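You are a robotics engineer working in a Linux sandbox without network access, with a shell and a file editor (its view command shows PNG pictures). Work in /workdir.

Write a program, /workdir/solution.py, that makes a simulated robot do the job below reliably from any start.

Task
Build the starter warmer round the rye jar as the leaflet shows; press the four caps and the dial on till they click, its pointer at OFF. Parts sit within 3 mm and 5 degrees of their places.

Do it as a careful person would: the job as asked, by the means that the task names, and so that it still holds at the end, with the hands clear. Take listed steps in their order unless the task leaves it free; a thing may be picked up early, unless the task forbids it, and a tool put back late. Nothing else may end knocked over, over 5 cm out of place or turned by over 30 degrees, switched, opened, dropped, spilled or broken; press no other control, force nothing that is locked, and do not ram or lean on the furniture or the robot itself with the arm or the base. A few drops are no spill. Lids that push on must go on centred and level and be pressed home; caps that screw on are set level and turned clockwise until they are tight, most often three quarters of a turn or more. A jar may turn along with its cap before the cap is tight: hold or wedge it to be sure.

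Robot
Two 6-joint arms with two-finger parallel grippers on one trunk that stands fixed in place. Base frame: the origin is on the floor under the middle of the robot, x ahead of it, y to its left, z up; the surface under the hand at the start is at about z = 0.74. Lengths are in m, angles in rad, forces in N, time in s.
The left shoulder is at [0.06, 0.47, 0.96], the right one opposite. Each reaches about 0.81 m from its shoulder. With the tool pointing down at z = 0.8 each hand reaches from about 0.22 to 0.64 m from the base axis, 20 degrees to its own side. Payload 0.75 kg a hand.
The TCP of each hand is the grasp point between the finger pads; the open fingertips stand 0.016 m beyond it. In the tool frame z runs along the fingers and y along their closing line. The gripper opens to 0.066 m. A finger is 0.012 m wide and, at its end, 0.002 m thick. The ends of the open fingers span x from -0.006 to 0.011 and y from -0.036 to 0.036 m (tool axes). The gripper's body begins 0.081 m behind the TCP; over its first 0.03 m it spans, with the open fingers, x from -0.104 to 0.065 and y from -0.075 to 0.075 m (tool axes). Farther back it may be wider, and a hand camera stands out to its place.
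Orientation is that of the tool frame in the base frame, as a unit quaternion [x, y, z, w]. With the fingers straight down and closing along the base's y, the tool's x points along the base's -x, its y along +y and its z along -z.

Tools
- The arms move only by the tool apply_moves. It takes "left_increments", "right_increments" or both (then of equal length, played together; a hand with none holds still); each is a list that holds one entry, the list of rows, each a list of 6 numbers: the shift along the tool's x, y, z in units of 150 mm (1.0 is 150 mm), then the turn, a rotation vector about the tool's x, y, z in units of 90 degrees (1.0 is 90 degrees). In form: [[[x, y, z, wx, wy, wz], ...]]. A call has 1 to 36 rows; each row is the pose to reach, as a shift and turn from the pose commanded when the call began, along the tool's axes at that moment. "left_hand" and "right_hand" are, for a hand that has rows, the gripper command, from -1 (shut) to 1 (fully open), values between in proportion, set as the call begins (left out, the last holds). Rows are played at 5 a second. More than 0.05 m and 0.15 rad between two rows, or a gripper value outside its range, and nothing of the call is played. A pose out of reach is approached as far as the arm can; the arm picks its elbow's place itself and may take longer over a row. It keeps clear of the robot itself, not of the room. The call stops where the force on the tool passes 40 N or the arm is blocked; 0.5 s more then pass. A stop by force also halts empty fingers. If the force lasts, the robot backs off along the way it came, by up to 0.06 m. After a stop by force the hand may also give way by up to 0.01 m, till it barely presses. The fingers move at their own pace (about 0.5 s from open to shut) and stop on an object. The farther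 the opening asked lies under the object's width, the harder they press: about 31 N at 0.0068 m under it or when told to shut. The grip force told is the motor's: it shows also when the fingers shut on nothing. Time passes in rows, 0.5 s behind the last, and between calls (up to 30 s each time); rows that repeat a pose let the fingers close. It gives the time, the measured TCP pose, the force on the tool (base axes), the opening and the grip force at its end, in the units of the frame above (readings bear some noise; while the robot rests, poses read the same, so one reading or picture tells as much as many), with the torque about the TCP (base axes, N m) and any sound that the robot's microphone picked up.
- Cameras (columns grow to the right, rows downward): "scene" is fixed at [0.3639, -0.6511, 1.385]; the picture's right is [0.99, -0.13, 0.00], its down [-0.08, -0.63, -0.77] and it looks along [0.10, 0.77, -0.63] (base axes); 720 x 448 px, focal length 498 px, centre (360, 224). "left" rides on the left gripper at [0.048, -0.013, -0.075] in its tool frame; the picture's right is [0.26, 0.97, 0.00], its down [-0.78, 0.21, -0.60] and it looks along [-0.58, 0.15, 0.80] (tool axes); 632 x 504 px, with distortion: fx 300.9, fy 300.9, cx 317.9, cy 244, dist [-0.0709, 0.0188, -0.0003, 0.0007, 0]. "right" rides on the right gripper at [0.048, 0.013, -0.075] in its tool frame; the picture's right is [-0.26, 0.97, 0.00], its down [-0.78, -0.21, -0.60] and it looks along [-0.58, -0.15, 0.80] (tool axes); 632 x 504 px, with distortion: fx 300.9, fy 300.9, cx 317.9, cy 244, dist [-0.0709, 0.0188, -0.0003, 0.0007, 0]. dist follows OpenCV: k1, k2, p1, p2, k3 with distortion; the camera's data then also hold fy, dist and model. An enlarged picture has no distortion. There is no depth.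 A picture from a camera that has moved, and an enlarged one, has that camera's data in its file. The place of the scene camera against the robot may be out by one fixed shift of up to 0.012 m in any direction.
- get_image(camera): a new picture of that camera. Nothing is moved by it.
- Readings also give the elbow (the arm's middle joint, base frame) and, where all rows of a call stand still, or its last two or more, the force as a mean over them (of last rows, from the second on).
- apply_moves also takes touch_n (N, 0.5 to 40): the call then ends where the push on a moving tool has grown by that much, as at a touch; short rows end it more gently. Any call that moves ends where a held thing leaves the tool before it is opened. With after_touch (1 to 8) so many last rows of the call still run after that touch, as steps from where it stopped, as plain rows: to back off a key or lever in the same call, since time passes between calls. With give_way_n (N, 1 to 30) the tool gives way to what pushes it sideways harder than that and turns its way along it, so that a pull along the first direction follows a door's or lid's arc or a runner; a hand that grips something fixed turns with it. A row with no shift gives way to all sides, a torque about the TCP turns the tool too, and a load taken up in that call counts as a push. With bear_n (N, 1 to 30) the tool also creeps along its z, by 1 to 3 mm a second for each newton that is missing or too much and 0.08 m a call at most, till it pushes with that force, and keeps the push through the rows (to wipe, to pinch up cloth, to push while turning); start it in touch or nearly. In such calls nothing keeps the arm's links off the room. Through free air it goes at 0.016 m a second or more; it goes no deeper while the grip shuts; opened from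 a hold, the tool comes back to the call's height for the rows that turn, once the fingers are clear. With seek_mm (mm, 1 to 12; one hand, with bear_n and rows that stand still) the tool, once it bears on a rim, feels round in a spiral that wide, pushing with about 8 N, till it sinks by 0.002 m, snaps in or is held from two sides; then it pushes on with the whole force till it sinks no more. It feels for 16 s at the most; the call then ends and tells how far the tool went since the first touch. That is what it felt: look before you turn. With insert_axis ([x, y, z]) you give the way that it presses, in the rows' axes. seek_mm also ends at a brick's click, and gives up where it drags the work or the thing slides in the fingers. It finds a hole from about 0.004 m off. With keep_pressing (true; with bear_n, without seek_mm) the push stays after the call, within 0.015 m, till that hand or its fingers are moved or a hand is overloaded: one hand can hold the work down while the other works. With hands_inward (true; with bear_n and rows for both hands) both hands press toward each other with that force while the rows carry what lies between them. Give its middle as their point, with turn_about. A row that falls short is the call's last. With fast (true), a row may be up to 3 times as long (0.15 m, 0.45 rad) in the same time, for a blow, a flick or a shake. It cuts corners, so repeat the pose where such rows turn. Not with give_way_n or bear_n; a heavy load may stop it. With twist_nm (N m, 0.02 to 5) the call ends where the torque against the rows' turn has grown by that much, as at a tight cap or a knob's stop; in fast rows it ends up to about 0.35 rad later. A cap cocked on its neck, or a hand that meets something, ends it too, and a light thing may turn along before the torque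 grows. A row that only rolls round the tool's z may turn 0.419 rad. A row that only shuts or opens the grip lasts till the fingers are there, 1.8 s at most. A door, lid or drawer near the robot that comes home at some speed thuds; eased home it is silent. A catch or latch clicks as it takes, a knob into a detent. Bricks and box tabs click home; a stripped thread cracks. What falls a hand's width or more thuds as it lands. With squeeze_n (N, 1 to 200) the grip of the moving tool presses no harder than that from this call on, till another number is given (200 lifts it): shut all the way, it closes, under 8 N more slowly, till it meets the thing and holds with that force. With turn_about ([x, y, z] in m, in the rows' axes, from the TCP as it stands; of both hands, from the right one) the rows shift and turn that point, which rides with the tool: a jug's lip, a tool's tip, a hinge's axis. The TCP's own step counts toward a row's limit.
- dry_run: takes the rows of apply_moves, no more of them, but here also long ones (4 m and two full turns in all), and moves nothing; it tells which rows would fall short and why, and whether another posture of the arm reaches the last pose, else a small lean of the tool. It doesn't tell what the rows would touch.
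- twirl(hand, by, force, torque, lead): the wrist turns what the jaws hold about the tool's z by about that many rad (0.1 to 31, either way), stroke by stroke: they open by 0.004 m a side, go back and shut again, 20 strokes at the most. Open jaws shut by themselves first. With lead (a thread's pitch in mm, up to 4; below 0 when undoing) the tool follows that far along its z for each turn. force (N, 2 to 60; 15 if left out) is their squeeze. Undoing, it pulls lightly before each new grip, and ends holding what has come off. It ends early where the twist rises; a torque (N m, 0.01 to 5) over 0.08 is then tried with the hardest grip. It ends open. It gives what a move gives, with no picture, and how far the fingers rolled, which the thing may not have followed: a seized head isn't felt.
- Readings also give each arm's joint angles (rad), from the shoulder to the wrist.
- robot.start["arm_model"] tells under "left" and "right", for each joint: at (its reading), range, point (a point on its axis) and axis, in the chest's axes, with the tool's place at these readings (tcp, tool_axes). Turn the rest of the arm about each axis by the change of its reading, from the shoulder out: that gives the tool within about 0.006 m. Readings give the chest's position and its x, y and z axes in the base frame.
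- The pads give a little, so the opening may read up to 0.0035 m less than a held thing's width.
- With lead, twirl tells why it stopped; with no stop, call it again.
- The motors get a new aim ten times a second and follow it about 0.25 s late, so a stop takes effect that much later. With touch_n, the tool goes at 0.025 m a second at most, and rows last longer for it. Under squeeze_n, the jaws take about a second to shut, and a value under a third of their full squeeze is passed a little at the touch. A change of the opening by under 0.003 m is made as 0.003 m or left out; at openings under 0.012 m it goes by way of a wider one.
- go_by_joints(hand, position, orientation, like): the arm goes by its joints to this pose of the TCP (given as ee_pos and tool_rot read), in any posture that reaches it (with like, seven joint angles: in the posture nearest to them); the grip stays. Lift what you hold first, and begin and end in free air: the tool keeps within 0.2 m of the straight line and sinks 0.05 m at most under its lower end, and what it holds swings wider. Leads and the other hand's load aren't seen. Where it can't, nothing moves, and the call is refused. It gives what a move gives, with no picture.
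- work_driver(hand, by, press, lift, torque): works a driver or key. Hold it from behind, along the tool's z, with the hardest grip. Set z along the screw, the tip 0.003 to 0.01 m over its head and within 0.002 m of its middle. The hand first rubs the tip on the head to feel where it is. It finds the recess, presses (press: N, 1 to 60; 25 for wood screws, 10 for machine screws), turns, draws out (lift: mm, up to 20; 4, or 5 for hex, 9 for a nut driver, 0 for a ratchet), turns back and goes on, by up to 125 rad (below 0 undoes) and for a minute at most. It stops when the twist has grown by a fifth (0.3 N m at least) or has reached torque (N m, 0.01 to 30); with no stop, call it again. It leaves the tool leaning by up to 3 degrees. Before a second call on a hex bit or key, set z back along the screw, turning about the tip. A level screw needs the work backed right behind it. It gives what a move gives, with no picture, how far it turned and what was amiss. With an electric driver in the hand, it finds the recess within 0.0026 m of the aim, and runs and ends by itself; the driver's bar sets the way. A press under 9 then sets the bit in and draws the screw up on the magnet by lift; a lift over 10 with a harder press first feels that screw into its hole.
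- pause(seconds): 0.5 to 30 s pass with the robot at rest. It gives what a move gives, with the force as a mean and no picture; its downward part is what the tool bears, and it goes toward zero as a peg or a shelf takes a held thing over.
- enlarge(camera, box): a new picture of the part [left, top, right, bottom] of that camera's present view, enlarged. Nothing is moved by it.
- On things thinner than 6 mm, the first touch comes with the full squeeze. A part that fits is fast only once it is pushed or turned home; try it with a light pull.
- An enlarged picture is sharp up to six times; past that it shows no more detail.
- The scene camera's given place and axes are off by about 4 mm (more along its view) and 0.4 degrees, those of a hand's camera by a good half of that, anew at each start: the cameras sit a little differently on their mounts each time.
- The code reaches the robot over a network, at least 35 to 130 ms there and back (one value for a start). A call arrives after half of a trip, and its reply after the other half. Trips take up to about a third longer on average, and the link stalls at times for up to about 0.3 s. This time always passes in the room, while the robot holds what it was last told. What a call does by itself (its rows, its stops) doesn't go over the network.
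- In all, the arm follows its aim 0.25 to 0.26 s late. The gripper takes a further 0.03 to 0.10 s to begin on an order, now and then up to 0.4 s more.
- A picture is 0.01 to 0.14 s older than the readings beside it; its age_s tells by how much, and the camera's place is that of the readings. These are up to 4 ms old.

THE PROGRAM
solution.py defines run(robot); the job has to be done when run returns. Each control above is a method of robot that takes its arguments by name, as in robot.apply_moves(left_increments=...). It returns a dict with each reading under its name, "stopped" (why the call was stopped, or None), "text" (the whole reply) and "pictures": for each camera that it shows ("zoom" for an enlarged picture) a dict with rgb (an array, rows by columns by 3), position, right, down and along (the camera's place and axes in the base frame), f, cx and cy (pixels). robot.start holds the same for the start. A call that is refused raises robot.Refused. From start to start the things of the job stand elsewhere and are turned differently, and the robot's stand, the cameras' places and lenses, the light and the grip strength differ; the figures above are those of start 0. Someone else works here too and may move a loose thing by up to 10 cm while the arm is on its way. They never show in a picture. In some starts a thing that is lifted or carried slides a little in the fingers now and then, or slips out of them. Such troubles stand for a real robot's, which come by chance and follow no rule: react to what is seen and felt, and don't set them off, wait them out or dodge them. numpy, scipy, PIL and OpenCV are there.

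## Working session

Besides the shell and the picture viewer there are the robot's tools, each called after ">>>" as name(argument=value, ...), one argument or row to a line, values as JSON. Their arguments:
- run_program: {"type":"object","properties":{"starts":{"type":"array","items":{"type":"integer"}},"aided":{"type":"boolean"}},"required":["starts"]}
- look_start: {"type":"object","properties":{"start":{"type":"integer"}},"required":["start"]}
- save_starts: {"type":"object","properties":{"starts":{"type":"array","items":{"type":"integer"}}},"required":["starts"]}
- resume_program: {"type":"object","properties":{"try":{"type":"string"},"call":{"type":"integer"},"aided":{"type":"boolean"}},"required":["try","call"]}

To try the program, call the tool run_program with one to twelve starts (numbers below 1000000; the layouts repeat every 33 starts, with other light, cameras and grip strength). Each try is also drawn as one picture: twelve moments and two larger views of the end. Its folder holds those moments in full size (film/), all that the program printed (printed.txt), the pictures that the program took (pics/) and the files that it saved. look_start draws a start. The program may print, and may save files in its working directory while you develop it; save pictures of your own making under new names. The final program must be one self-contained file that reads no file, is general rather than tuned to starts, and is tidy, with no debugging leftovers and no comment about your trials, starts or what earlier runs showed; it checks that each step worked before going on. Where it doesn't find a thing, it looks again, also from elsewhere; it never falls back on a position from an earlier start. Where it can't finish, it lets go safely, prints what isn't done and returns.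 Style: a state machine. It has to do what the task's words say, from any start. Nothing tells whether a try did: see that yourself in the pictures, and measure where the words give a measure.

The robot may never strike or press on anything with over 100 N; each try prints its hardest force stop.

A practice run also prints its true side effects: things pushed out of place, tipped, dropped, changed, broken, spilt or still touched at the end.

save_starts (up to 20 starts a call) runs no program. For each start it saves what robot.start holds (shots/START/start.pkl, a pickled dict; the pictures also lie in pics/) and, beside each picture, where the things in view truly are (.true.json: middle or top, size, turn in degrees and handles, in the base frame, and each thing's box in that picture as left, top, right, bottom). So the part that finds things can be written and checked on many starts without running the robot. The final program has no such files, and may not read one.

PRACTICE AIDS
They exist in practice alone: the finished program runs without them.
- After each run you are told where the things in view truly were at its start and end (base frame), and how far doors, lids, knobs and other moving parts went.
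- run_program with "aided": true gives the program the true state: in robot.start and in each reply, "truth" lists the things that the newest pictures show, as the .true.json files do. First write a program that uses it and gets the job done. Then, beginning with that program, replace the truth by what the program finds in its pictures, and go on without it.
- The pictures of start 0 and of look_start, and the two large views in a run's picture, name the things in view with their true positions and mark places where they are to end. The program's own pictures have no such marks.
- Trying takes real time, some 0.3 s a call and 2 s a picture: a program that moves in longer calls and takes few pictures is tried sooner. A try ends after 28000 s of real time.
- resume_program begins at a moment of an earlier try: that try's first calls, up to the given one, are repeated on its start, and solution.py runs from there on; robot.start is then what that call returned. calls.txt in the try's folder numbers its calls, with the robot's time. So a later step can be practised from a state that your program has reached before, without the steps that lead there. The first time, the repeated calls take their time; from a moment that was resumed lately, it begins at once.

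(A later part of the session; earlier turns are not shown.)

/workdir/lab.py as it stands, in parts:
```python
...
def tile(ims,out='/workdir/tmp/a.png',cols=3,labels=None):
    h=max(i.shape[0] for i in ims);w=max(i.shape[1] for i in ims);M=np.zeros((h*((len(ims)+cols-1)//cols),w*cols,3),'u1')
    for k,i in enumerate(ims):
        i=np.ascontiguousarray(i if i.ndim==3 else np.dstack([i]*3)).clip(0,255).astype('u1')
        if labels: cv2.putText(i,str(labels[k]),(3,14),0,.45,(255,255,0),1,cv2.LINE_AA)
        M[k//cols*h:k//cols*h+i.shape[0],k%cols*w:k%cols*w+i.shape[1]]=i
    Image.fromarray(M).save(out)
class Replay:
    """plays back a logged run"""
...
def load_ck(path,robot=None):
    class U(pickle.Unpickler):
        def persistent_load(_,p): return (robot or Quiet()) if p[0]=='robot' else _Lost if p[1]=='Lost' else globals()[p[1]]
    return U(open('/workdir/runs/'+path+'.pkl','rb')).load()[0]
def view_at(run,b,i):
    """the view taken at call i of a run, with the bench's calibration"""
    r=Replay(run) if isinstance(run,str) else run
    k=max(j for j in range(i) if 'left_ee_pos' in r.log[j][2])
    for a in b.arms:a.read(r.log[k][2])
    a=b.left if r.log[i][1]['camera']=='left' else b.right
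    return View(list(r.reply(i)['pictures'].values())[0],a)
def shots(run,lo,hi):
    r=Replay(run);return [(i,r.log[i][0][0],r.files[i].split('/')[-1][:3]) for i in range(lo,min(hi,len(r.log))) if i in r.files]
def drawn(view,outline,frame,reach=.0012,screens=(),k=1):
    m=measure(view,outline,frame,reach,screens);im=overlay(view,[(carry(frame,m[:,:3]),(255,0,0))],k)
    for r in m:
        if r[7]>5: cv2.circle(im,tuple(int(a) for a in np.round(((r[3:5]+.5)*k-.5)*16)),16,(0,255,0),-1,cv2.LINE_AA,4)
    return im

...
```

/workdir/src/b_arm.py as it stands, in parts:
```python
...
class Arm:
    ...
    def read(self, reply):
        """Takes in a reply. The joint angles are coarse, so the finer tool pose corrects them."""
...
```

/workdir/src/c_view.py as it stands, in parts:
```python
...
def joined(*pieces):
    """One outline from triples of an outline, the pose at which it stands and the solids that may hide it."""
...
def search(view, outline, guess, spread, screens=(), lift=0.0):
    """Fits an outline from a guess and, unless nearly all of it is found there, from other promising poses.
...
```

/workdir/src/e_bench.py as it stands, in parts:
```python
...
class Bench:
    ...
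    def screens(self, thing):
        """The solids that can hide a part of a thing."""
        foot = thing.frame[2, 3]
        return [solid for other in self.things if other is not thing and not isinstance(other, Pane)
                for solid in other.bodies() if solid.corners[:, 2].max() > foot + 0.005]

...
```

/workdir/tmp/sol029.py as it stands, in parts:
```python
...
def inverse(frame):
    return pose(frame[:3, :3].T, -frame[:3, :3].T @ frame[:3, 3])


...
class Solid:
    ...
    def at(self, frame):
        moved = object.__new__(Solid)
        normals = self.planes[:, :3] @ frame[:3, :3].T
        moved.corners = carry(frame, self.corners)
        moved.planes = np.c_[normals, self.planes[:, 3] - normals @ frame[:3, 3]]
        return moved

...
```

```bash
cd /workdir && n=$(grep -n -E "Setback: the pane does not go" runs/032_start46/trace.txt | head -1 | cut -d: -f1); sed -n "$((n-32)),$((n+12))p" runs/032_start46/trace.txt | cut -c1-360; grep -n -E "Setback|^@" runs/032_start46/trace.txt | tail -22
```

```text
   sight pane [ 0.6 -0.  -2.4  5.5  0.3 -2.2] 0.91 49
   glide 0.5,-0.9,12/2 0.5,-0.7,11/2 0.2,-0.0,10/2 -0.4,0.4,8/1 -1.2,0.7,6/2 -1.3,0.8,5/2 0.1,0.2,5/1 0.3,0.1,4/2 0.6,0.0,2/1 1.1,-0.5,1/2 0.7,-0.2,-0/2
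   sight pane rack [ 0.  -0.2 -2.5  1.9  0.7 -0.1] 0.62 68
   sight pane [ 0.  -0.  -2.8  6.   1.1 -0.2] 0.84 38
   grip [-0.1  0.5 -0.1  0.5 -3.5 -3.1] 1.9
   hold [ -3.5   0.    1.3   0.7 136.4 -10.3] 0.82 58
   base [-0.1 -0.8 -0.5  0.5 -1.7 -0.6] 0.76 146 2
   glide -0.3,1.2,2/2 -0.3,1.2,2/0 -0.6,1.1,-1/-3
   hold [  6.7   0.1   2.2   1.4  95.  -13.8] 0.82 64
   base [-0.3  0.1 -0.6  0.5 -0.2 -1.2] 0.74 183 2
   glide -3.8,-13.5,105/-1 -0.7,-13.0,105/2 -0.3,-12.0,103/6 -0.1,-9.0,101/1 -1.0,-6.9,100/0 0.2,-5.5,100/2 0.3,-2.3,100/2 -0.6,-0.9,98/2 -0.5,-0.5,98/2 0.5,0.1,97/1 0.4,-0.1,96/2 0.6,-0.2,94/2 -0.2,0.5,90/2 0.4,0.0,88/6 0.9,-0.6,88/8
   down 86.4 [ 6.7 -8.5  7.5]
   glide 0.1,0.2,5/-4 0.8,-0.6,6/2 1.0,-0.7,5/3 0.2,-0.2,1/3 0.3,-0.2,-1/2
   hold [ -1.9   0.2   0.2   1.1 -19.2  -4.8] 0.76 58
   base [ 0.5 -0.2 -0.7  1.  -0.6  1. ] 0.7 210 2
   glide -0.1,1.2,103/2 -0.6,0.6,102/2 -0.8,0.6,103/-2 -0.9,0.5,103/-1 -0.8,0.6,103/-2 0.7,-1.5,103/2 0.1,-0.7,101/2 -0.3,-0.1,101/-1 -0.4,-0.1,101/0 -0.3,-0.1,101/-0 -0.3,0.1,100/2 0.1,-0.5,98/8
   down 95.9 [ 6.8 -7.4  7.6]
   glide -0.2,-1.5,11/0 0.3,-1.2,7/2 0.6,-0.9,6/2 0.5,0.5,1/1 0.6,0.5,1/-1 0.7,0.3,1/-1 0.5,0.1,2/1 0.4,0.1,2/1 0.5,0.2,-0/3
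   hold [ 0.2  0.1 -0.1  0.3  7.2 -7. ] 0.7 53
   base [-0.2 -0.2 -0.8  0.7 -0.6  0.5] 0.73 215 2
   glide 0.1,0.9,105/2 0.3,0.7,102/2 -0.7,0.4,101/1 -0.8,0.2,101/-1 -0.7,0.1,101/-2 -0.1,-1.0,99/2 0.1,-1.2,99/3 -0.3,0.1,99/-3 -0.2,0.2,99/-1 -0.2,0.2,99/-1 -0.2,0.1,99/1 0.4,-0.6,99/2 0.7,-1.0,98/7 0.7,-0.9,98/7 -0.5,0.6,93/1 -0.6,0.9,89/2 0.1,0.4,88/1 0.0,0.3,84/5 0.8,-0.4,84/8 1.1,-0.8,83/8
   down 81.2 [ 5.4 -8.9  8.2]
   glide -0.3,-1.0,5/2 0.4,-1.1,3/2 -1.0,0.7,1/-1 -0.1,0.3,1/1 0.1,0.2,1/0 1.0,-0.7,0/2
   hold [  1.7   0.2   0.7   1.9 -12.  -11. ] 0.7 54
   base [-0.1  0.1 -0.8  0.7  0.2  0.1] 0.68 205 2
   glide -0.8,-1.3,104/2 0.4,-0.5,102/2 0.3,-0.3,102/2 0.5,-0.3,101/2 -0.1,0.5,97/2 -0.2,0.4,96/2 0.2,-0.3,96/2 0.2,0.5,92/1 -0.4,0.8,87/1 0.0,0.4,84/1 0.5,0.0,83/7 1.2,-0.8,83/8
   down 81.4 [ 6.2 -8.2  7.9]
   glide 0.8,-1.1,5/2 0.5,-0.7,1/3 0.4,-0.6,1/2 -0.2,0.6,-3/-0
   hold [ 0.1  0.3  1.   1.1  4.4 -5.1] 0.72 56
   base [-0.   0.1 -1.1  0.7 -0.2  0.2] 0.69 207 2
   glide -0.3,0.9,104/-2 1.2,-1.2,103/2 0.9,-0.7,101/0 1.0,-0.6,101/1 -1.0,1.8,98/-1 -0.4,1.1,98/-0 -0.2,0.6,98/-1 -0.1,0.6,98/-0 0.9,-0.5,98/0 0.9,-0.6,98/0 0.9,-1.0,95/2 0.8,-0.7,94/2 0.5,-0.5,93/0 0.3,-0.5,91/2 0.2,-0.3,86/1 0.3,-0.5,83/5 1.3,-1.7,81/9
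   down 79.4 [ 7.3 -8.4  8.8]
Setback: the pane does not go into its place.
@762 908s recover
   glide -0.2,1.0,0/-3
   hold [-0.1  0.   1.3 10.5 11.8 -4.1] 0.59 46
@812 959s choose
pick pane left tilt -10 cost 1.0 [0.489 0.327] -> [0.402 0.046] 174
   glide 0.2,-0.8,9/1 0.5,-1.2,8/1 0.3,-0.9,7/1 0.2,-0.5,5/2 0.9,-0.5,4/2 0.1,-0.5,3/1 -1.1,0.0,0/2 -0.5,0.7,28/2 0.9,0.9,26/1 0.8,0.8,26/1 0.6,0.2,26/2 0.7,0.1,26/2 0.8,0.0,24/2 -0.7,0.4,24/1 -1.5,0.6,22/-0 -1.9,0.1,22/1 0.9,-0.8,22/1 0.7,-0.7,22/3 0.7,-0.6,20/4 0.8,-0.7,20/5 0.8,-0.6,20/6 0.8,-0.6,20/7 1.0,-0.6,20/9 1.4,-0.9,5/2 1.3,-1.6,5/1 1.5,-0.7,4/1 0
   sight pane rack [ 0.   0.3 -2.4  3.6 -0.3  0.4] 0.7 81
   sight pane [-3.4  0.  -3.  -1.5 -4.8  5.7] 0.88 44
   glide -0.9,-1.0,10/2 -0.5,-0.3,10/2 -0.8,-0.2,8/2 -0.9,-0.0,8/1 -0.9,0.1,7/2 0.9,-0.6,7/2 0.1,0.3,6/1 -0.2,0.8,6/1 0.3,0.8,5/2 0.2,0.7,5/2 0.5,0.5,4/2 0.3,-0.4,2/2 0.2,-0.5,-0/2
   sight pane rack [-0.3 -0.2 -2.5  2.5  0.3 -1.2] 0.61 70
   sight pane [-1.9 -0.  -3.   8.3 -1.9 21.7] 0.84 38
   grip [ 1.7 -0.   0.3 -3.4  2.2 13.6] 2.0
161:@573 716s choose
178:@622 769s choose
213:Setback: the pane does not go into its place.
214:@762 908s recover
217:@812 959s choose
252:Setback: the pane does not go into its place.
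253:@990 1130s recover
256:@1019 1163s choose
265:Setback: the pane is not between the fingers.
266:@1037 1181s recover
267:@1045 1193s choose
275:Setback: the pane is not between the fingers.
276:@1062 1214s recover
277:@1070 1226s choose
285:Setback: the pane is not between the fingers.
286:@1089 1248s recover
287:@1097 1261s choose
295:Setback: the pane is not between the fingers.
296:@1115 1283s recover
297:@1123 1294s choose
305:Setback: the pane is not between the fingers.
306:@1141 1316s recover
```

```bash
cd /workdir && sed -n '225,264p' runs/032_start46/trace.txt | cut -c1-300; grep -n "^pick" runs/032_start46/trace.txt | head -20; cat > tmp/v1.py <<'E'
exec(open('/workdir/lab.py').read())
run='032_start46'
r=Replay(run)
S=shots(run,622,762)+shots(run,762,1030)
print(S)
S=[s for s in S if s[1]=='g']
ims=[cv2.resize(np.array(Image.open(r.files[i]).convert('RGB')),(520,415)) for i,k,f in S]
tile(ims[:12],cols=3,labels=[s[0] for s in S])
E
python3 tmp/v1.py
```

```text
   grip [ 1.7 -0.   0.3 -3.4  2.2 13.6] 2.0
   hold [ -3.    0.3  -3.    2.  -74.4  -3.6] 0.59 41
   base [ 0.3  0.1 -0.5  0.7  0.  -0.8] 0.75 142 2
   glide -0.4,-0.2,4/2 -0.2,-0.1,3/2 0.2,-0.1,1/2 0.1,-0.4,0/2
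   hold [ -4.6  -0.1   1.3  -0.5 140.9  -6.7] 0.69 45
   base [-0.4  0.1 -0.5  0.8 -0.   0.3] 0.73 133 2
   glide -2.0,-6.4,103/3 -2.5,-3.1,101/-1 -0.8,-1.2,100/0 -0.5,-1.0,100/-1 -0.6,-0.1,100/2 0.8,-0.3,99/2 1.0,-0.4,99/1 1.0,-0.3,98/2 0.4,0.4,97/2 0.3,0.4,96/2 0.9,0.2,95/4 0.6,0.3,93/6 1.0,-0.6,92/6 0.2,-1.2,89/6 -0.9,-1.6,85/6 -1.8,-2.6,81/6 -2.4,-3.6,78/6 -3.0,-3.9,75/7 -3.0,-4.0,73/7 -3.7,-4.5,70
   down 54.4 [ 1.5 -9.4  7.6]
   glide -0.4,0.3,5/1 0.2,-0.2,4/2 0.3,-0.6,3/2 0.6,-1.1,1/2 -1.7,1.8,-4/-2
   hold [-2.  -0.1  2.7  0.  -5.1 -3.7] 0.32 20
   base [-0.1 -0.1 -0.5  1.2 -1.1  0.1] 0.8 154 2
   glide -0.8,0.5,101/1 -0.8,0.5,101/-0 -0.8,0.5,101/-0 0.0,-0.6,101/2 0.1,-0.7,100/1 0.2,-0.6,100/2 -0.1,-0.5,98/3 -1.0,0.7,95/2 -0.4,0.2,94/2 -0.3,0.1,91/1 0.5,-0.4,89/2 0.5,-0.6,85/2 0.9,-0.8,83/2 1.3,-1.3,80/2 0.5,-0.2,76/2 1.3,-1.2,73/1 0.7,-0.1,68/2 1.2,-0.8,64/2 1.2,-0.9,60/2 0.6,0.2,56/2 1.2
   down 46.7 [ 3.9 -2.3  9.9]
   glide 0.4,-0.7,6/3 -0.2,-0.1,2/3 -0.2,0.1,0/2
   hold [  6.1  -1.   11.5  -1.3  85.1 -10.6] 0.54 40
   base [ 0.1 -0.4 -0.5  0.9 -1.7  0.7] 0.8 152 2
   glide -2.4,-11.5,95/0 -1.7,-9.5,93/1 -1.7,-8.6,88/1 -1.9,-8.3,83/1 -1.2,-8.8,79/2 -1.1,-8.7,79/2 -1.0,-8.6,75/2 -0.9,-8.6,72/1 -1.0,-8.4,70/1 -1.1,-8.4,67/2 -1.5,-7.4,62/2 -0.9,-7.2,59/2 -1.2,-6.3,54/2 -1.2,-6.9,51/3 -1.1,-8.1,48/7 0.2,-9.6,46/10
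   down 44.5 [ 2.7 -4.2  9.6]
   glide -0.2,0.0,4/-0 -0.7,0.3,2/3 -0.7,0.3,2/-2 -0.7,0.2,2/-1 -0.8,0.3,2/-1 -0.4,0.4,3/-1 0.1,0.3,3/-0 1.5,-1.5,2/2 0.4,0.2,-3/2
   hold [  6.8  -1.1   8.1   3.   15.  -17.2] 0.44 35
   base [ 0.   0.2 -0.7  1.3 -0.8 -0.5] 0.79 207 2
   glide -2.1,-8.2,95/2 -1.0,-5.7,91/2 0.1,-5.8,88/2 -0.0,-5.4,84/1 0.7,-6.0,82/-2 0.1,-5.4,79/1 -0.3,-4.8,75/2 0.3,-5.3,72/2 0.6,-5.5,68/2 1.1,-5.2,65/2 1.0,-5.3,62/2 0.8,-5.1,57/2 0.6,-4.9,53/3 0.6,-5.3,49/3 0.7,-6.2,48/4 0.5,-7.1,44/3 -0.8,-7.8,40/5 -0.7,-9.1,38/7 -0.4,-10.0,35/7 0.0,-10.4,34/8
   down 32.1 [ 1.6 -7.5  8.5]
   hold [-2.3 -0.7  3.7  6.7 12.6 -6.8] 0.49 39
   base [-0.   0.4 -0.8  1.7 -0.9  0.4] 0.8 263 2
   glide 0.6,1.3,105/2 0.4,1.3,105/-1 1.6,-0.2,104/2 1.4,-0.4,100/2 -0.3,0.2,98/2 -0.3,0.0,98/1 0.1,-0.7,98/2 0.1,-0.7,98/-0 0.0,-0.9,98/2 0.4,-1.4,99/1 0.0,-0.6,96/2 -0.4,-0.2,92/2 -0.8,0.3,88/2 -0.6,0.2,84/2 -0.4,0.3,80/1 -0.9,0.4,77/2 0.3,-0.4,76/2 0.2,0.1,71/2 -0.5,1.4,65/1 -0.4,1.5,61/2 -0.3,1.
   down 26.2 [  2.  -10.    7.9]
Setback: the pane does not go into its place.
@990 1130s recover
   glide -0.4,-0.3,6/-0 0.0,-0.1,5/2 0.3,0.6,2/2 0.7,-0.3,-2/2
   hold [ 1.4  0.   1.3 -5.1 -9.5 -2.7] 0.24 19
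@1019 1163s choose
pick pane left tilt -10 cost 1.0 [0.489 0.321] -> [0.402 0.046] 172
   glide -0.2,0.0,11/1 0.1,-0.3,10/1 0.9,-0.3,8/2 0.5,-0.3,6/2 0.7,-1.0,4/2 -0.2,-0.9,2/1 -1.2,-0.0,1/2 -1.7,0.3,-0/1 -0.2,0.0,29/3 0.2,-0.1,27/1 -0.1,0.3,25/2 -0.3,0.4,24/3 -0.8,0.6,21/1 -1.0,0.7,21/2 -1.1,0.7,20/2 1.1,0.2,19/2 2.0,-0.2,18/2 1.0,-0.0,15/1 -0.6,0.7,11/2 0.2,0.1,8/2 0.1,-0.2,5/1 0.3,
   sight pane rack [-0.1 -0.  -2.3  3.6 -1.   1.4] 0.65 79
   sight pane [ -0.6   0.1  -2.2 -69.9  -1.9 -40. ] 0.59 30
   glide 0.4,-2.3,13/1 -0.1,-0.3,10/1 -0.8,-0.1,8/1 -0.8,0.0,8/0 -0.8,0.3,7/1 0.4,0.0,6/1 1.1,-0.5,5/2 0.8,-0.2,5/1 0.6,0.1,5/2 0.0,0.4,4/1 -0.3,0.8,2/1 -0.3,0.0,-0/0
   sight pane rack [ 0.3  0.  -2.7  2.7  0.1  1.1] 0.55 66
   sight pane [ -2.5   0.1  -3.2 -84.2  -3.3 -18.9] 0.49 20
   grip [  2.3  -0.2  -0.1   8.    2.8 -23.9] 0.0
2:pick top frame left tilt -5 cost 5.1 [0.409 0.043] -> [0.364 0.416] 45
29:pick cap left tilt -0 cost 1.0 [0.293 0.052] -> [0.396 0.272] 0
36:pick cap left tilt -5 cost 1.1 [0.281 0.16 ] -> [0.508 0.208] -90
57:pick dial left tilt 10 cost 1.8 [0.414 0.341] -> [0.339 0.155] 131
75:pick heat plate left tilt -5 cost 0.1 [0.317 0.25 ] -> [0.353 0.056] -12
90:pick jar right tilt 15 cost 1.1 [ 0.419 -0.204] -> [0.353 0.057] -13
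107:pick post left tilt 10 cost 0.6 [0.616 0.437] -> [ 0.392 -0.003] -19
126:pick post left tilt -0 cost 0.0 [0.565 0.432] -> [0.412 0.095] -19
143:pick post left tilt -0 cost 0.0 [0.515 0.426] -> [0.293 0.019] -109
162:pick post left tilt 10 cost 1.3 [0.664 0.444] -> [0.314 0.117] -19
179:pick pane left tilt -10 cost 1.0 [0.487 0.326] -> [0.402 0.046] 174
218:pick pane left tilt -10 cost 1.0 [0.489 0.327] -> [0.402 0.046] 174
257:pick pane left tilt -10 cost 1.0 [0.489 0.321] -> [0.402 0.046] 172
268:pick pane left tilt -10 cost 1.0 [0.489 0.317] -> [0.402 0.046] 175
278:pick pane left tilt -10 cost 1.0 [0.489 0.314] -> [0.402 0.046] 174
288:pick pane left tilt -10 cost 1.0 [0.488 0.311] -> [0.402 0.046] 175
298:pick pane left tilt -10 cost 1.0 [0.488 0.311] -> [0.402 0.046] 176
[(622, 'e', '671'), (624, 'e', '673'), (638, 'e', '688'), (642, 'g', '692'), (647, 'g', '697'), (670, 'g', '720'), (694, 'g', '745'), (723, 'g', '775'), (742, 'g', '794'), (764, 'g', '816'), (814, 'e', '867'), (830, 'e', '884'), (834, 'g', '888'), (840, 'g', '894'), (873, 'g', '928'), (902, 'g', '957'), (930, 'g', '986'), (953, 'g', '100'), (992, 'g', '104'), (1021, 'e', '107')]
```

```bash
cd /workdir && sed -n '268,298p' runs/032_start44/trace.txt | cut -c1-400
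```

```text
   seek [  4.2   5.5  18.5  61.9 -44.3 -21.6]
   down 18.5 [ 2.   6.1 12.4]
   hold [-0.6 -0.2  0.4 -4.1 36.4  0.2] 0.63 27
   base [-1.   0.3 -0.9  0.6  0.3  2. ] 0.65 53 2
   [1029 1151.5s] the right tool went since the first touch: [0.0073, 0.0011, -0.0066]
   glide 2.4,-3.0,21/2 1.8,-1.8,20/1 1.5,-1.3,20/2 1.2,-0.6,20/1 0.4,-0.0,20/3 0.3,0.2,20/4 0.1,1.0,19/6 0.1,1.0,19/4 0.1,1.2,19/7 0.1,1.2,18/7 -0.1,1.0,18/7 -0.3,0.5,17/13
   seek [15.  -1.3  9.7 14.   6.7  8. ]
   [1031 1170.2s] the right tool went since the first touch: [-0.0018, 0.0024, -0.0002]
   seek [ 20.8   5.6  11.7  36.4 -41.1  28.1]
   down 11.7 [-3.9 -7.1 11.5]
   hold [  0.5  -0.2   4.1   6.6 -27.5  -0.1] 0.55 26
   base [-0.7 -0.3 -1.2  0.7  0.  -1.4] 0.48 39 2
   [1040 1195.7s] the right tool went since the first touch: [-0.0014, 0.002, -0.0004]
   glide 2.9,-1.0,7/2 3.1,-0.5,7/4 3.1,0.1,6/5 3.6,0.7,5/12
   seek [  6.    4.3   3.7   0.1 -52.4  -0.3]
   [1042 1213.8s] the right tool went since the first touch: [-0.0006, 0.003, -0.0007]
   seek [ 10.4  12.1   4.8  32.2 -88.1  -6.1]
   down 4.8 [ 1.   3.5 17.9]
   hold [-0.2 -0.2  8.5 21.9  0.8 -4.3] 0.54 32
   base [ 1.   0.4 -0.4  0.   0.2  2.2] 0.49 41 2
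   glide 2.6,-2.6,11/1 3.1,-1.8,8/1 3.0,-1.1,6/5 2.5,-1.5,5/5 3.0,-0.8,4/5 2.7,-0.9,3/5 3.2,-0.1,3/6 3.3,0.1,1/11
   down -0.9 [ 2.4  2.8 11.2]
   base [ 0.8  0.3 -0.5 -0.5 -0.3  2.2] 0.71 55 2
   check [  1.4   0.6   6.  109.2   0.  -14.8] 0.6 62
Setback: the top frame does not sit right.
@1058 1228s recover
@1058 1228s choose
reseat top frame left tilt -0 cost 0.0 [0.349 0.059] -> [0.348 0.058] 1
   sight top frame [-0.8 -4.2  3.   1.   0.6 -0. ] 0.4 59
Setback: the top frame is not where it was.
@1061 1238s recover
```

View /workdir/tmp/a.png

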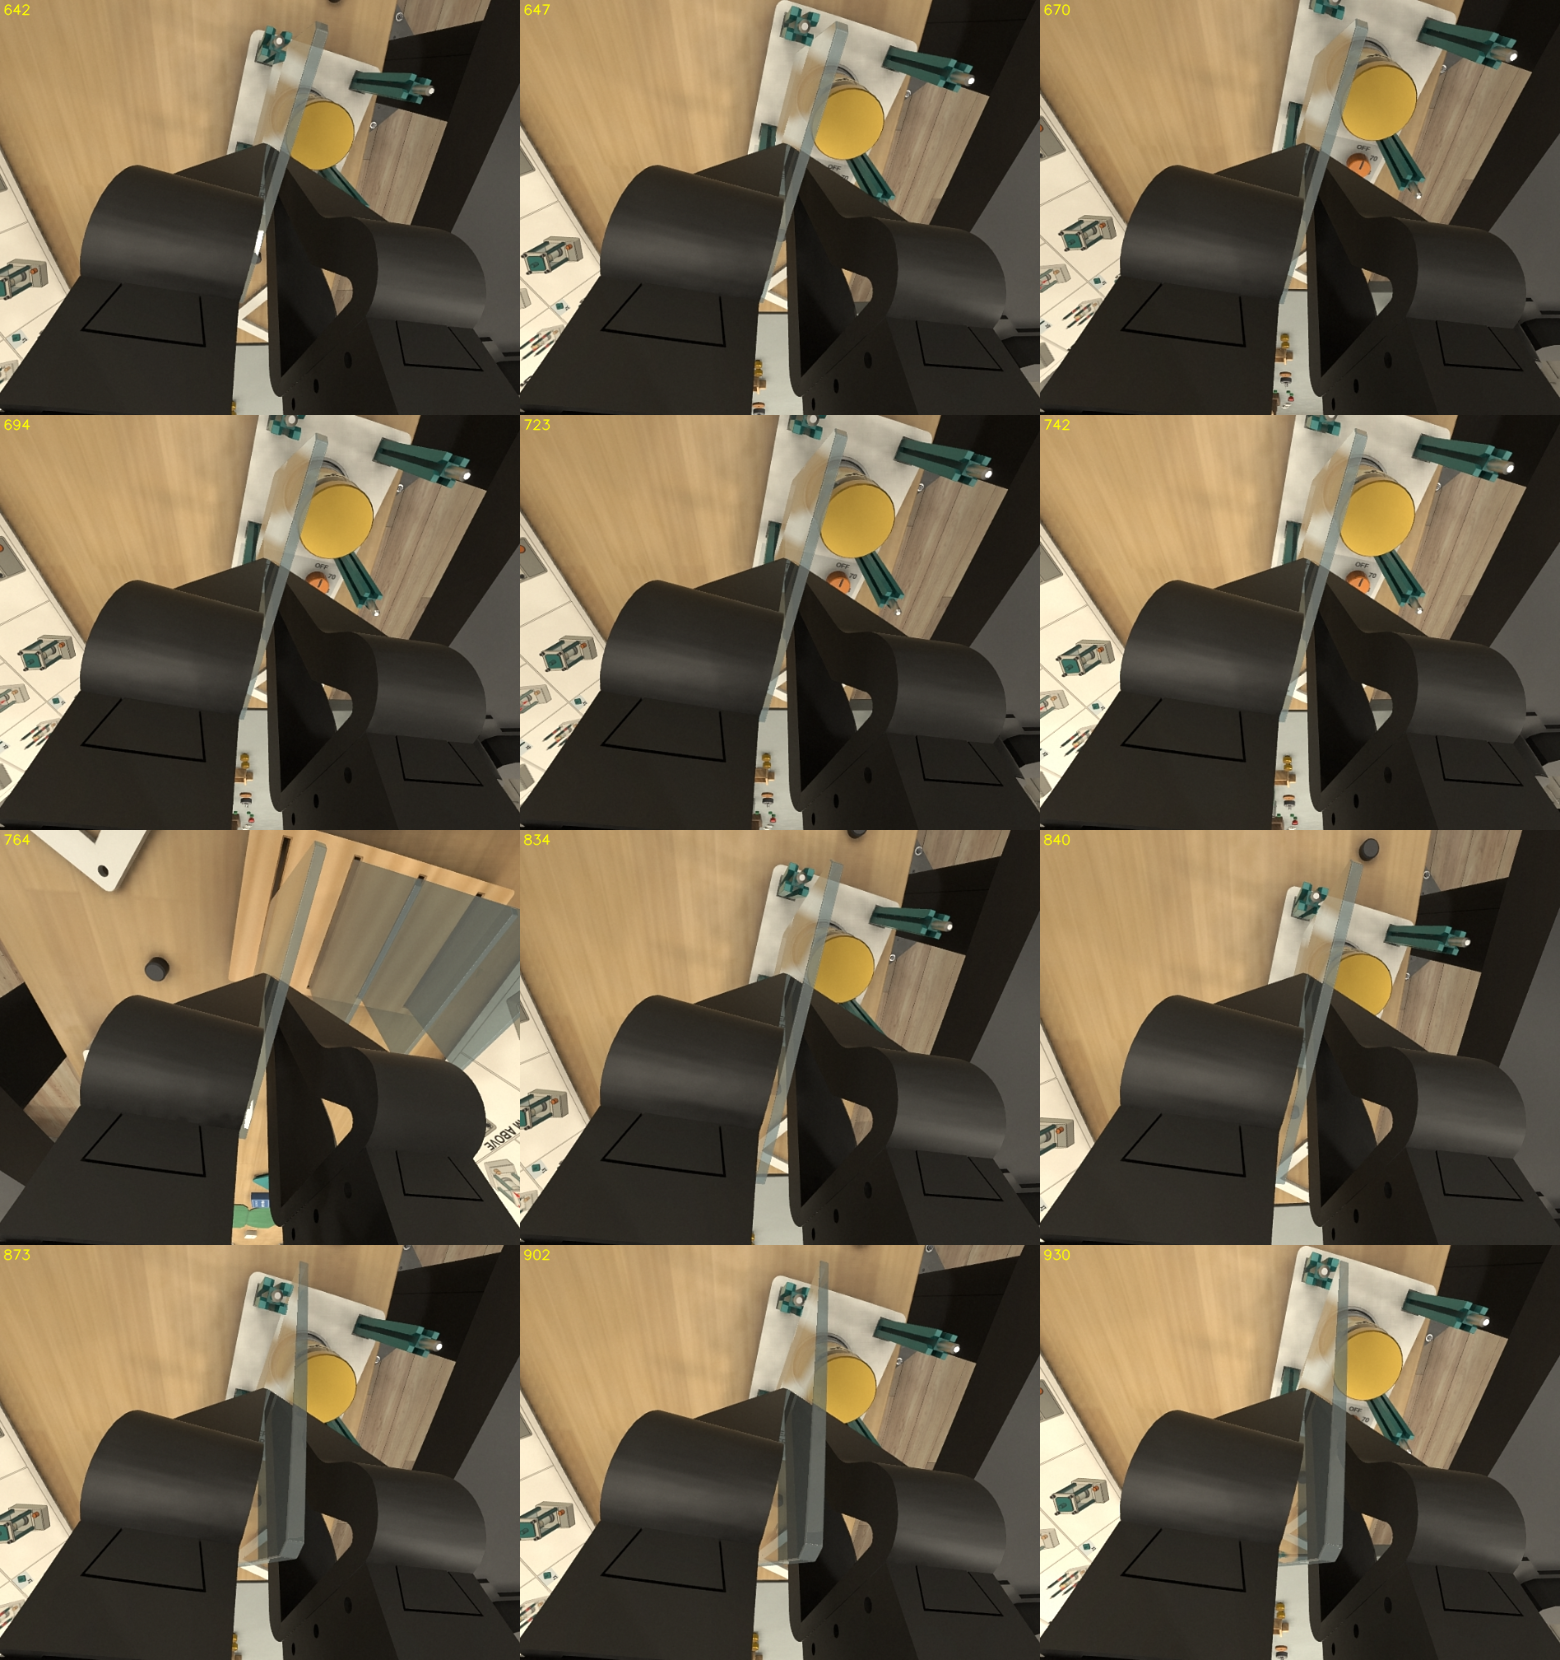

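```bash
cd /workdir && sed -n '252,268p' runs/032_start44/trace.txt | cut -c1-400
```

```text
   down -2.3 [ 1.7 -0.8  6. ]
   base [-0.5  0.1 -0.5 -0.4  1.2 -0.4] 0.59 90 2
   check [-0.  -0.2 -1.   1.2  0.  -4.9] 0.93 27
@968 1059s choose
pick top frame right tilt 5 cost 0.3 [ 0.501 -0.134] -> [0.337 0.057] -28
   sight top frame [-0.7  0.8 -0.5 -0.2 -1.3  2. ] 0.89 92
   glide -2.0,-1.7,11/2 -0.2,-0.3,11/2 0.0,-0.2,9/1 0.0,-0.2,8/3 0.2,0.0,6/2 0.8,0.4,6/3 0.7,0.6,4/2 1.1,0.8,3/1 1.4,0.7,1/1 -0.3,0.5,-1/1
   sight top frame [ 0.2 -0.1 -0.6 -0.6 -2.4  0.7] 0.89 78
   grip [ 0.3  0.7  1.2 -1.6  1.4  4.8] 21.1
   hold [ 0.8  0.2  0.2 -0.7  7.2 -6.9] 0.63 27
   base [ 0.3 -0.3  0.   0.6  0.6 -2. ] 0.37 40 2
   glide -0.2,-1.7,6/2 0.0,-1.2,6/1 0.0,-1.0,6/-1 -0.1,1.1,2/2 0.4,0.4,2/-1 0.5,0.3,1/-1 0.4,0.1,1/0 0.8,0.8,1/2 0.2,-0.5,-1/-1
   hold [-0.  -0.   0.2 -2.5 -2.  -0.2] 0.65 28
   base [10.5 -0.2 -1.   1.1  0.7 -2.9] 0.57 39 2
   [1012 1120.4s] the right tool went since the first touch: [-0.0003, 0.0019, -0.0001]
   glide -6.9,-1.6,24/2 -5.2,-0.4,23/0 -3.5,-0.7,19/2 -2.6,-1.9,19/-2 -1.0,0.0,20/4 -0.7,0.1,20/3 -0.3,0.2,20/5 -0.1,0.3,20/5 0.7,0.2,20/5 0.7,0.1,20/4 0.5,0.7,19/5 0.4,1.3,19/10
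   seek [  4.2   5.5  18.5  61.9 -44.3 -21.6]
```

```bash
cd /workdir && cat > tmp/v1.py <<'E'
exec(open('/workdir/lab.py').read())
run='032_start44'
job,_=load_ck(run+'/ck_968');b=job.bench
r=Replay(run)
S=[s for s in shots(run,968,1060) if s[1]=='g'];print(S)
ims=[]
for i,k,f in S[:4]:
    v=view_at(r,b,i)
    base=b.base;inward=inverse(base.frame)
    marks=[p for p in [base]+base.riders if isinstance(p,(Base,Post))]
    outline=joined(*[(m.outline,inward@m.frame,[s.at(inward) for s in b.screens(m)]) for m in marks])
    ims.append(drawn(v,outline,base.frame,k=1.25))
tile(ims,cols=2,labels=[s[0] for s in S])
E
python3 tmp/v1.py
```

```text
[(988, 'g', '104'), (999, 'g', '105'), (1016, 'g', '107'), (1035, 'g', '109'), (1046, 'g', '110'), (1057, 'g', '111')]
```

View /workdir/tmp/a.png

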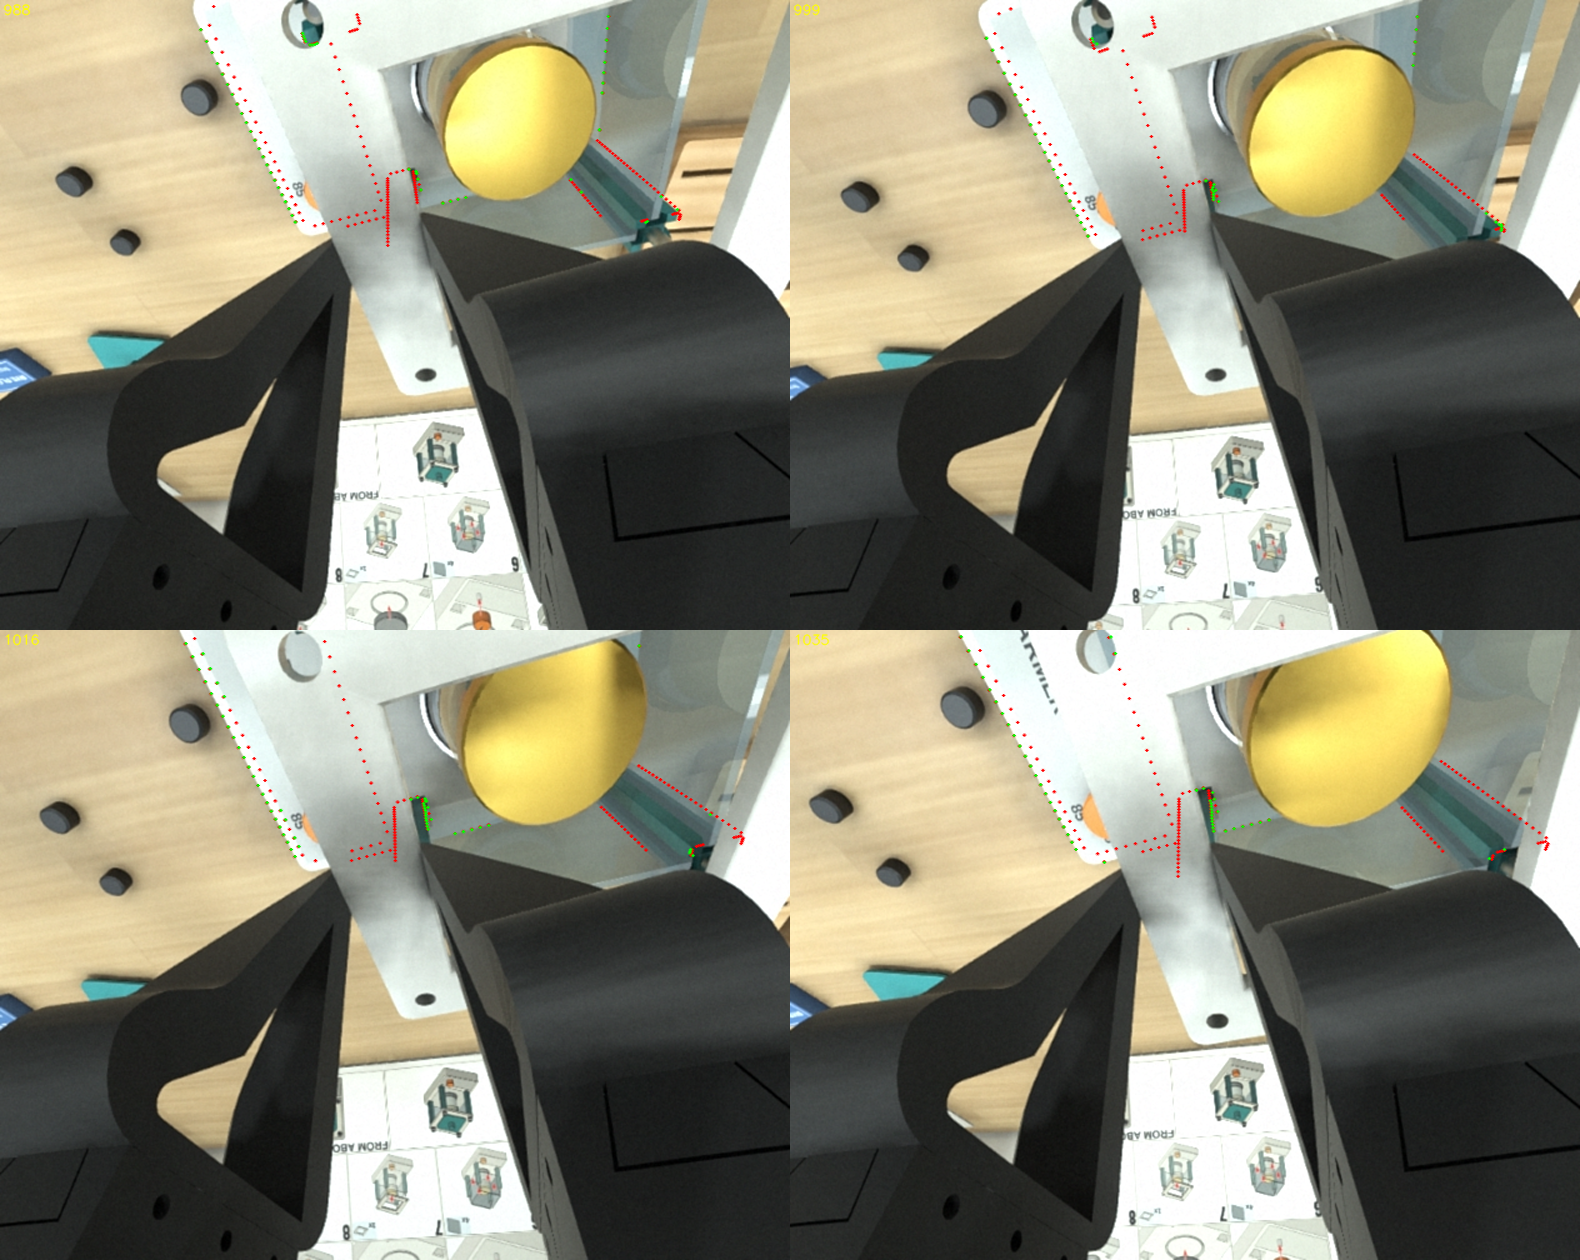

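```bash
cd /workdir && cat > exp/st.py <<'E'
import re,sys,glob,collections,numpy as np
B=collections.defaultdict(list);H=collections.defaultdict(list)
files=sorted(f for p in sys.argv[1:] for f in glob.glob(f'/workdir/runs/{p}*/trace.txt'))
def vec(l): return np.array([float(x) for x in re.search(r'\[(.*?)\]',l)[1].split()])
for f in files:
    k=None;n=0;run=f.split('/')[3].replace('start','')
    for l in open(f):
        m=re.match(r'(pick|reseat) (.*?) (left|right) tilt (\S+)',l)
        if m:k=m[2];n=0;nb=0
        if l.startswith('Setback'): print(run,k,'|',l[9:90].strip())
        if l.startswith('   base [') and k: v=vec(l);B[k].append((np.hypot(*v[:2]),float(l.split(']')[1].split()[0]),int(l.split(']')[1].split()[1]),run))
        if l.startswith('   base unseen'): print(run,k,l.strip())
        if l.startswith('   hold ['): v=vec(l);H[k].append((n,v,float(l.split(']')[1].split()[0]),run));n+=1
print(len(files),'runs')
for k,v in B.items():
    d=np.array([x[0] for x in v]);print('base',k,len(v),np.percentile(d,[50,90,99]).round(1),'sup',np.percentile([x[1] for x in v],[1,10,50]).round(2),[(x[3],round(float(x[0]),1),x[1],x[2]) for x in v if x[0]>3])
for k,v in H.items():
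    a=np.array([x[1] for x in v if x[0]==0]);print('hold',k,len(a),'med',np.median(a,0).round(1),'mad',(1.48*np.median(abs(a-np.median(a,0)),0)).round(1))
    print('    ',[(x[3],x[0],x[1][[0,2,4]].round().astype(int).tolist(),x[2]) for x in v if max(abs(x[1][[0,2]]))>3 or abs(x[1][4])>40][:24])
E
python3 exp/st.py 029 030 031 032 | cut -c1-1100
```

```text
029_10 pane | the pane does not sit right.
029_10 top frame | the top frame does not sit right.
029_11 pane | the fingers are not round the middle of the pane.
029_3 top frame | the top frame does not sit right.
029_5 post | the post is not where it was.
029_5 post | the post is not where it was.
029_5 post | the post is not where it was.
029_5 post | the post is not where it was.
029_5 post | the post is not where it was.
029_7 cap | the base is not where it was.
029_8 lid | the lid is not where it was.
029_8 post | the post does not sit right.
029_8 post | the fingers are not round the middle of the post.
029_8 post | the fingers are not round the middle of the post.
029_8 post | the post is not in its place.
030_13 None | the base is not in sight.
030_14 cap | the base is not where it was.
030_14 jar | the jar does not sit right.
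030_14 pane | the pane cannot be brought to its place.
030_14 pane | the pane cannot be brought to its place.
030_14 pane | the pane cannot be brought to its place.
030_15 heat plate | the heat plate is not where it was.
030_15 lid base unseen 1.0 24
030_15 lid base unseen 1.0 16
030_16 cap | the base is not between the fingers.
030_16 pane | the pane does not sit right.
030_16 lid base unseen 1.0 24
030_17 lid base unseen 1.0 21
030_17 lid base unseen 1.0 24
031_14 cap base unseen 1.0 11
031_14 cap base unseen 1.0 7
031_14 lid base unseen 1.0 23
031_19 jar | the right arm was stopped: stopped in row 7 (right hand): the held thing left the
031_19 pane | the pane does not sit right.
031_19 cap | the cap does not sit right.
031_19 cap | the cap is not where it was.
031_19 cap | the cap is nowhere to be seen.
031_34 None | the base is not where it was.
031_34 lid base unseen 1.0 15
031_34 lid base unseen 1.0 15
031_35 lid base unseen 1.0 13
031_42 lid base unseen 0.7 23
031_5 cap | the base is not between the fingers.
031_5 cap | the cap is not where it was.
031_6 cap | the cap is not where it was.
031_6 lid base unseen 1.0 21
031_8 cap | the cap is not where it was.
031_8 top frame | the right arm was stopped: stopped in row 4 (right hand): the held thing left the
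031_8 lid base unseen 1.0 19
032_19 dial | the dial is not where it was.
032_19 lid base unseen 0.93 13
032_19 lid base unseen 1.0 17
032_39 post | the post does not sit right.
032_39 top frame base unseen 0.3 39
032_39 top frame | the base is not where it was.
032_39 top frame | the base is not in sight.
032_39 top frame base unseen 0.35 21
032_39 lid base unseen 1.0 21
032_40 cap | the base is not where it was.
032_40 cap | the base is not where it was.
032_40 jar | the jar does not sit right.
032_40 top frame | the right arm was stopped: stopped in row 11 (right hand): the held thing left th
032_40 cap | the cap does not go into its place.
032_41 cap | the right arm was stopped: stopped in row 25 (right hand): the held thing left th
032_41 cap | the cap does not sit right.
032_41 cap | the cap does not go into its place.
032_41 cap | the cap does not go into its place.
032_41 cap | the cap does not go into its place.
032_41 cap | the cap does not go into its place.
032_41 cap | the cap does not go into its place.
032_43 cap | the base is not where it was.
032_43 jar | the jar does not sit right.
032_44 heat plate | the heat plate is not where it was.
032_44 top frame | the top frame does not sit right.
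032_44 top frame | the top frame is not where it was.
032_44 top frame | the top frame is nowhere to be seen.
032_44 top frame | the top frame is nowhere to be seen.
032_44 top frame | the top frame is nowhere to be seen.
032_44 top frame | the top frame is nowhere to be seen.
032_45 cap | the cap is not where it was.
032_46 pane | the pane does not go into its place.
032_46 pane | the pane does not go into its place.
032_46 pane | the pane is not between the fingers.
032_46 pane | the pane is not between the fingers.
032_46 pane | the pane is not between the fingers.
032_46 pane | the pane is not between the fingers.
032_46 pane | the pane is not between the fingers.
032_47 dial | the dial does not sit right.
032_47 cap base unseen 0.88 23
032_47 cap base unseen 1.0 16
032_47 lid base unseen 1.0 22
032_48 top frame | the top frame is not where it was.
032_48 lid base unseen 1.0 17
34 runs
base dial 109 [0.3 0.6 0.9] sup [0.78 0.87 0.92] []
base heat plate 102 [0.2 0.5 0.9] sup [0.75 0.82 0.91] []
base jar 126 [0.3 0.6 0.9] sup [0.74 0.82 0.88] []
base post 414 [0.3 0.8 1.9] sup [0.59 0.73 0.87] []
base pane 398 [0.4 0.7 1.1] sup [0.45 0.53 0.69] []
base top frame 99 [0.4 1.8 3.8] sup [0.37 0.48 0.74] [('029_10', 3.7, 0.97, 30), ('029_3', 3.6, 0.68, 41), ('032_44', 10.5, 0.57, 39)]
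base cap 272 [0.6 1.6 2.8] sup [0.67 0.73 0.86] [('032_19', 5.8, 0.96, 25), ('032_19', 5.8, 0.95, 35)]
base lid 64 [0.5 1.7 2.2] sup [0.71 0.86 0.96] []
hold top frame 48 med [ 0.3  0.   0.6 -7.  -8.2  0.2] mad [0.3 0.3 0.4 7.2 9.5 3.6]
     [('029_10', 0, [1, 6, -21], 0.85), ('031_4', 0, [0, 3, -17], 0.78), ('032_44', 3, [0, 4, -28], 0.55), ('032_44', 4, [0, 8, 1], 0.54)]
hold cap 181 med [-0.1 -0.2 -0.1  0.4  0.2 -0.3] mad [0.3 0.3 0.3 0.4 0.9 0.4]
     []
hold dial 43 med [ 0.  -0.2  0.1  0.  -6.8  1.3] mad [0.3 0.1 0.4 3.  7.7 5.2]
     []
hold heat plate 54 med [ 0.  -0.   0.1  5.7 11.6  1. ] mad [0.1 0.2 0.3 6.  7.3 1.8]
     [('030_12', 1, [4, 5, -8], 0.44), ('032_45', 1, [4, 6, -14], 0.43)]
hold jar 52 med [ 0.   0.  -0.2 -0.8 -4.2  0.5] mad [0.3 0.1 0.3 2.2 6.4 2.5]
     [('031_5', 0, [2, 1, -47], 1.0)]
hold post 137 med [-0.6 -0.2  0.  -1.3 -4.3  6.7] mad [0.4 0.1 0.3 7.7 2.8 7.5]
     [('029_8', 0, [1, 3, -11], 0.61), ('029_8', 2, [5, 1, -36], 0.53), ('029_8', 4, [4, 1, -88], 0.52), ('031_19', 0, [0, 4, -4], 0.84), ('032_45', 0, [0, 3, -11], 0.83)]
hold pane 128 med [ 0.   0.1 -0.6  2.1 -2.5  0.6] mad [0.3 0.1 0.8 0.9 5.  2.3]
     [('029_10', 0, [-1, 4, -13], 0.96), ('029_10', 1, [-1, 5, 16], 0.8), ('030_12', 0, [-1, 5, 13], 0.81), ('030_16', 0, [0, 4, -6], 0.88), ('031_18', 0, [0, 3, -7], 0.8), ('031_18', 1, [0, 5, -13], 0.79), ('031_19', 1, [0, 1, 45], 0.82), ('031_19', 0, [-3, 4, -12], 0.86), ('031_4', 0, [0, 4, -8], 0.87), ('031_5', 1, [2, 3, 105], 0.84), ('031_6', 0, [1, 1, 112], 0.84), ('032_19', 0, [0, 8, -8], 0.92), ('032_43', 0, [1, 4, -18], 0.87), ('032_44', 1, [2, 1, 104], 0.85), ('032_44', 0, [2, 2, 111], 0.92), ('032_44', 1, [-2, -2, -114], 0.88), ('032_46', 0, [-4, 1, 136], 0.82), ('032_46', 1, [7, 2, 95], 0.82), ('032_46', 0, [-3, -3, -74], 0.59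), ('032_46', 1, [-5, 1, 141], 0.69), ('032_46', 3, [6, 12, 85], 0.54), ('032_46', 4, [7, 8, 15], 0.44), ('032_46', 5, [-2, 4, 13], 0.49), ('032_47', 0, [-1, 4, -7], 0.81)]
hold lid 31 med [ 0.2  0.1 -0.4  1.3  0.4 -2.5] mad [0.4 0.1 0.3 5.5 4.4 7. ]
     [('032_43', 0, [2, 3, -6], 1.0)]
```

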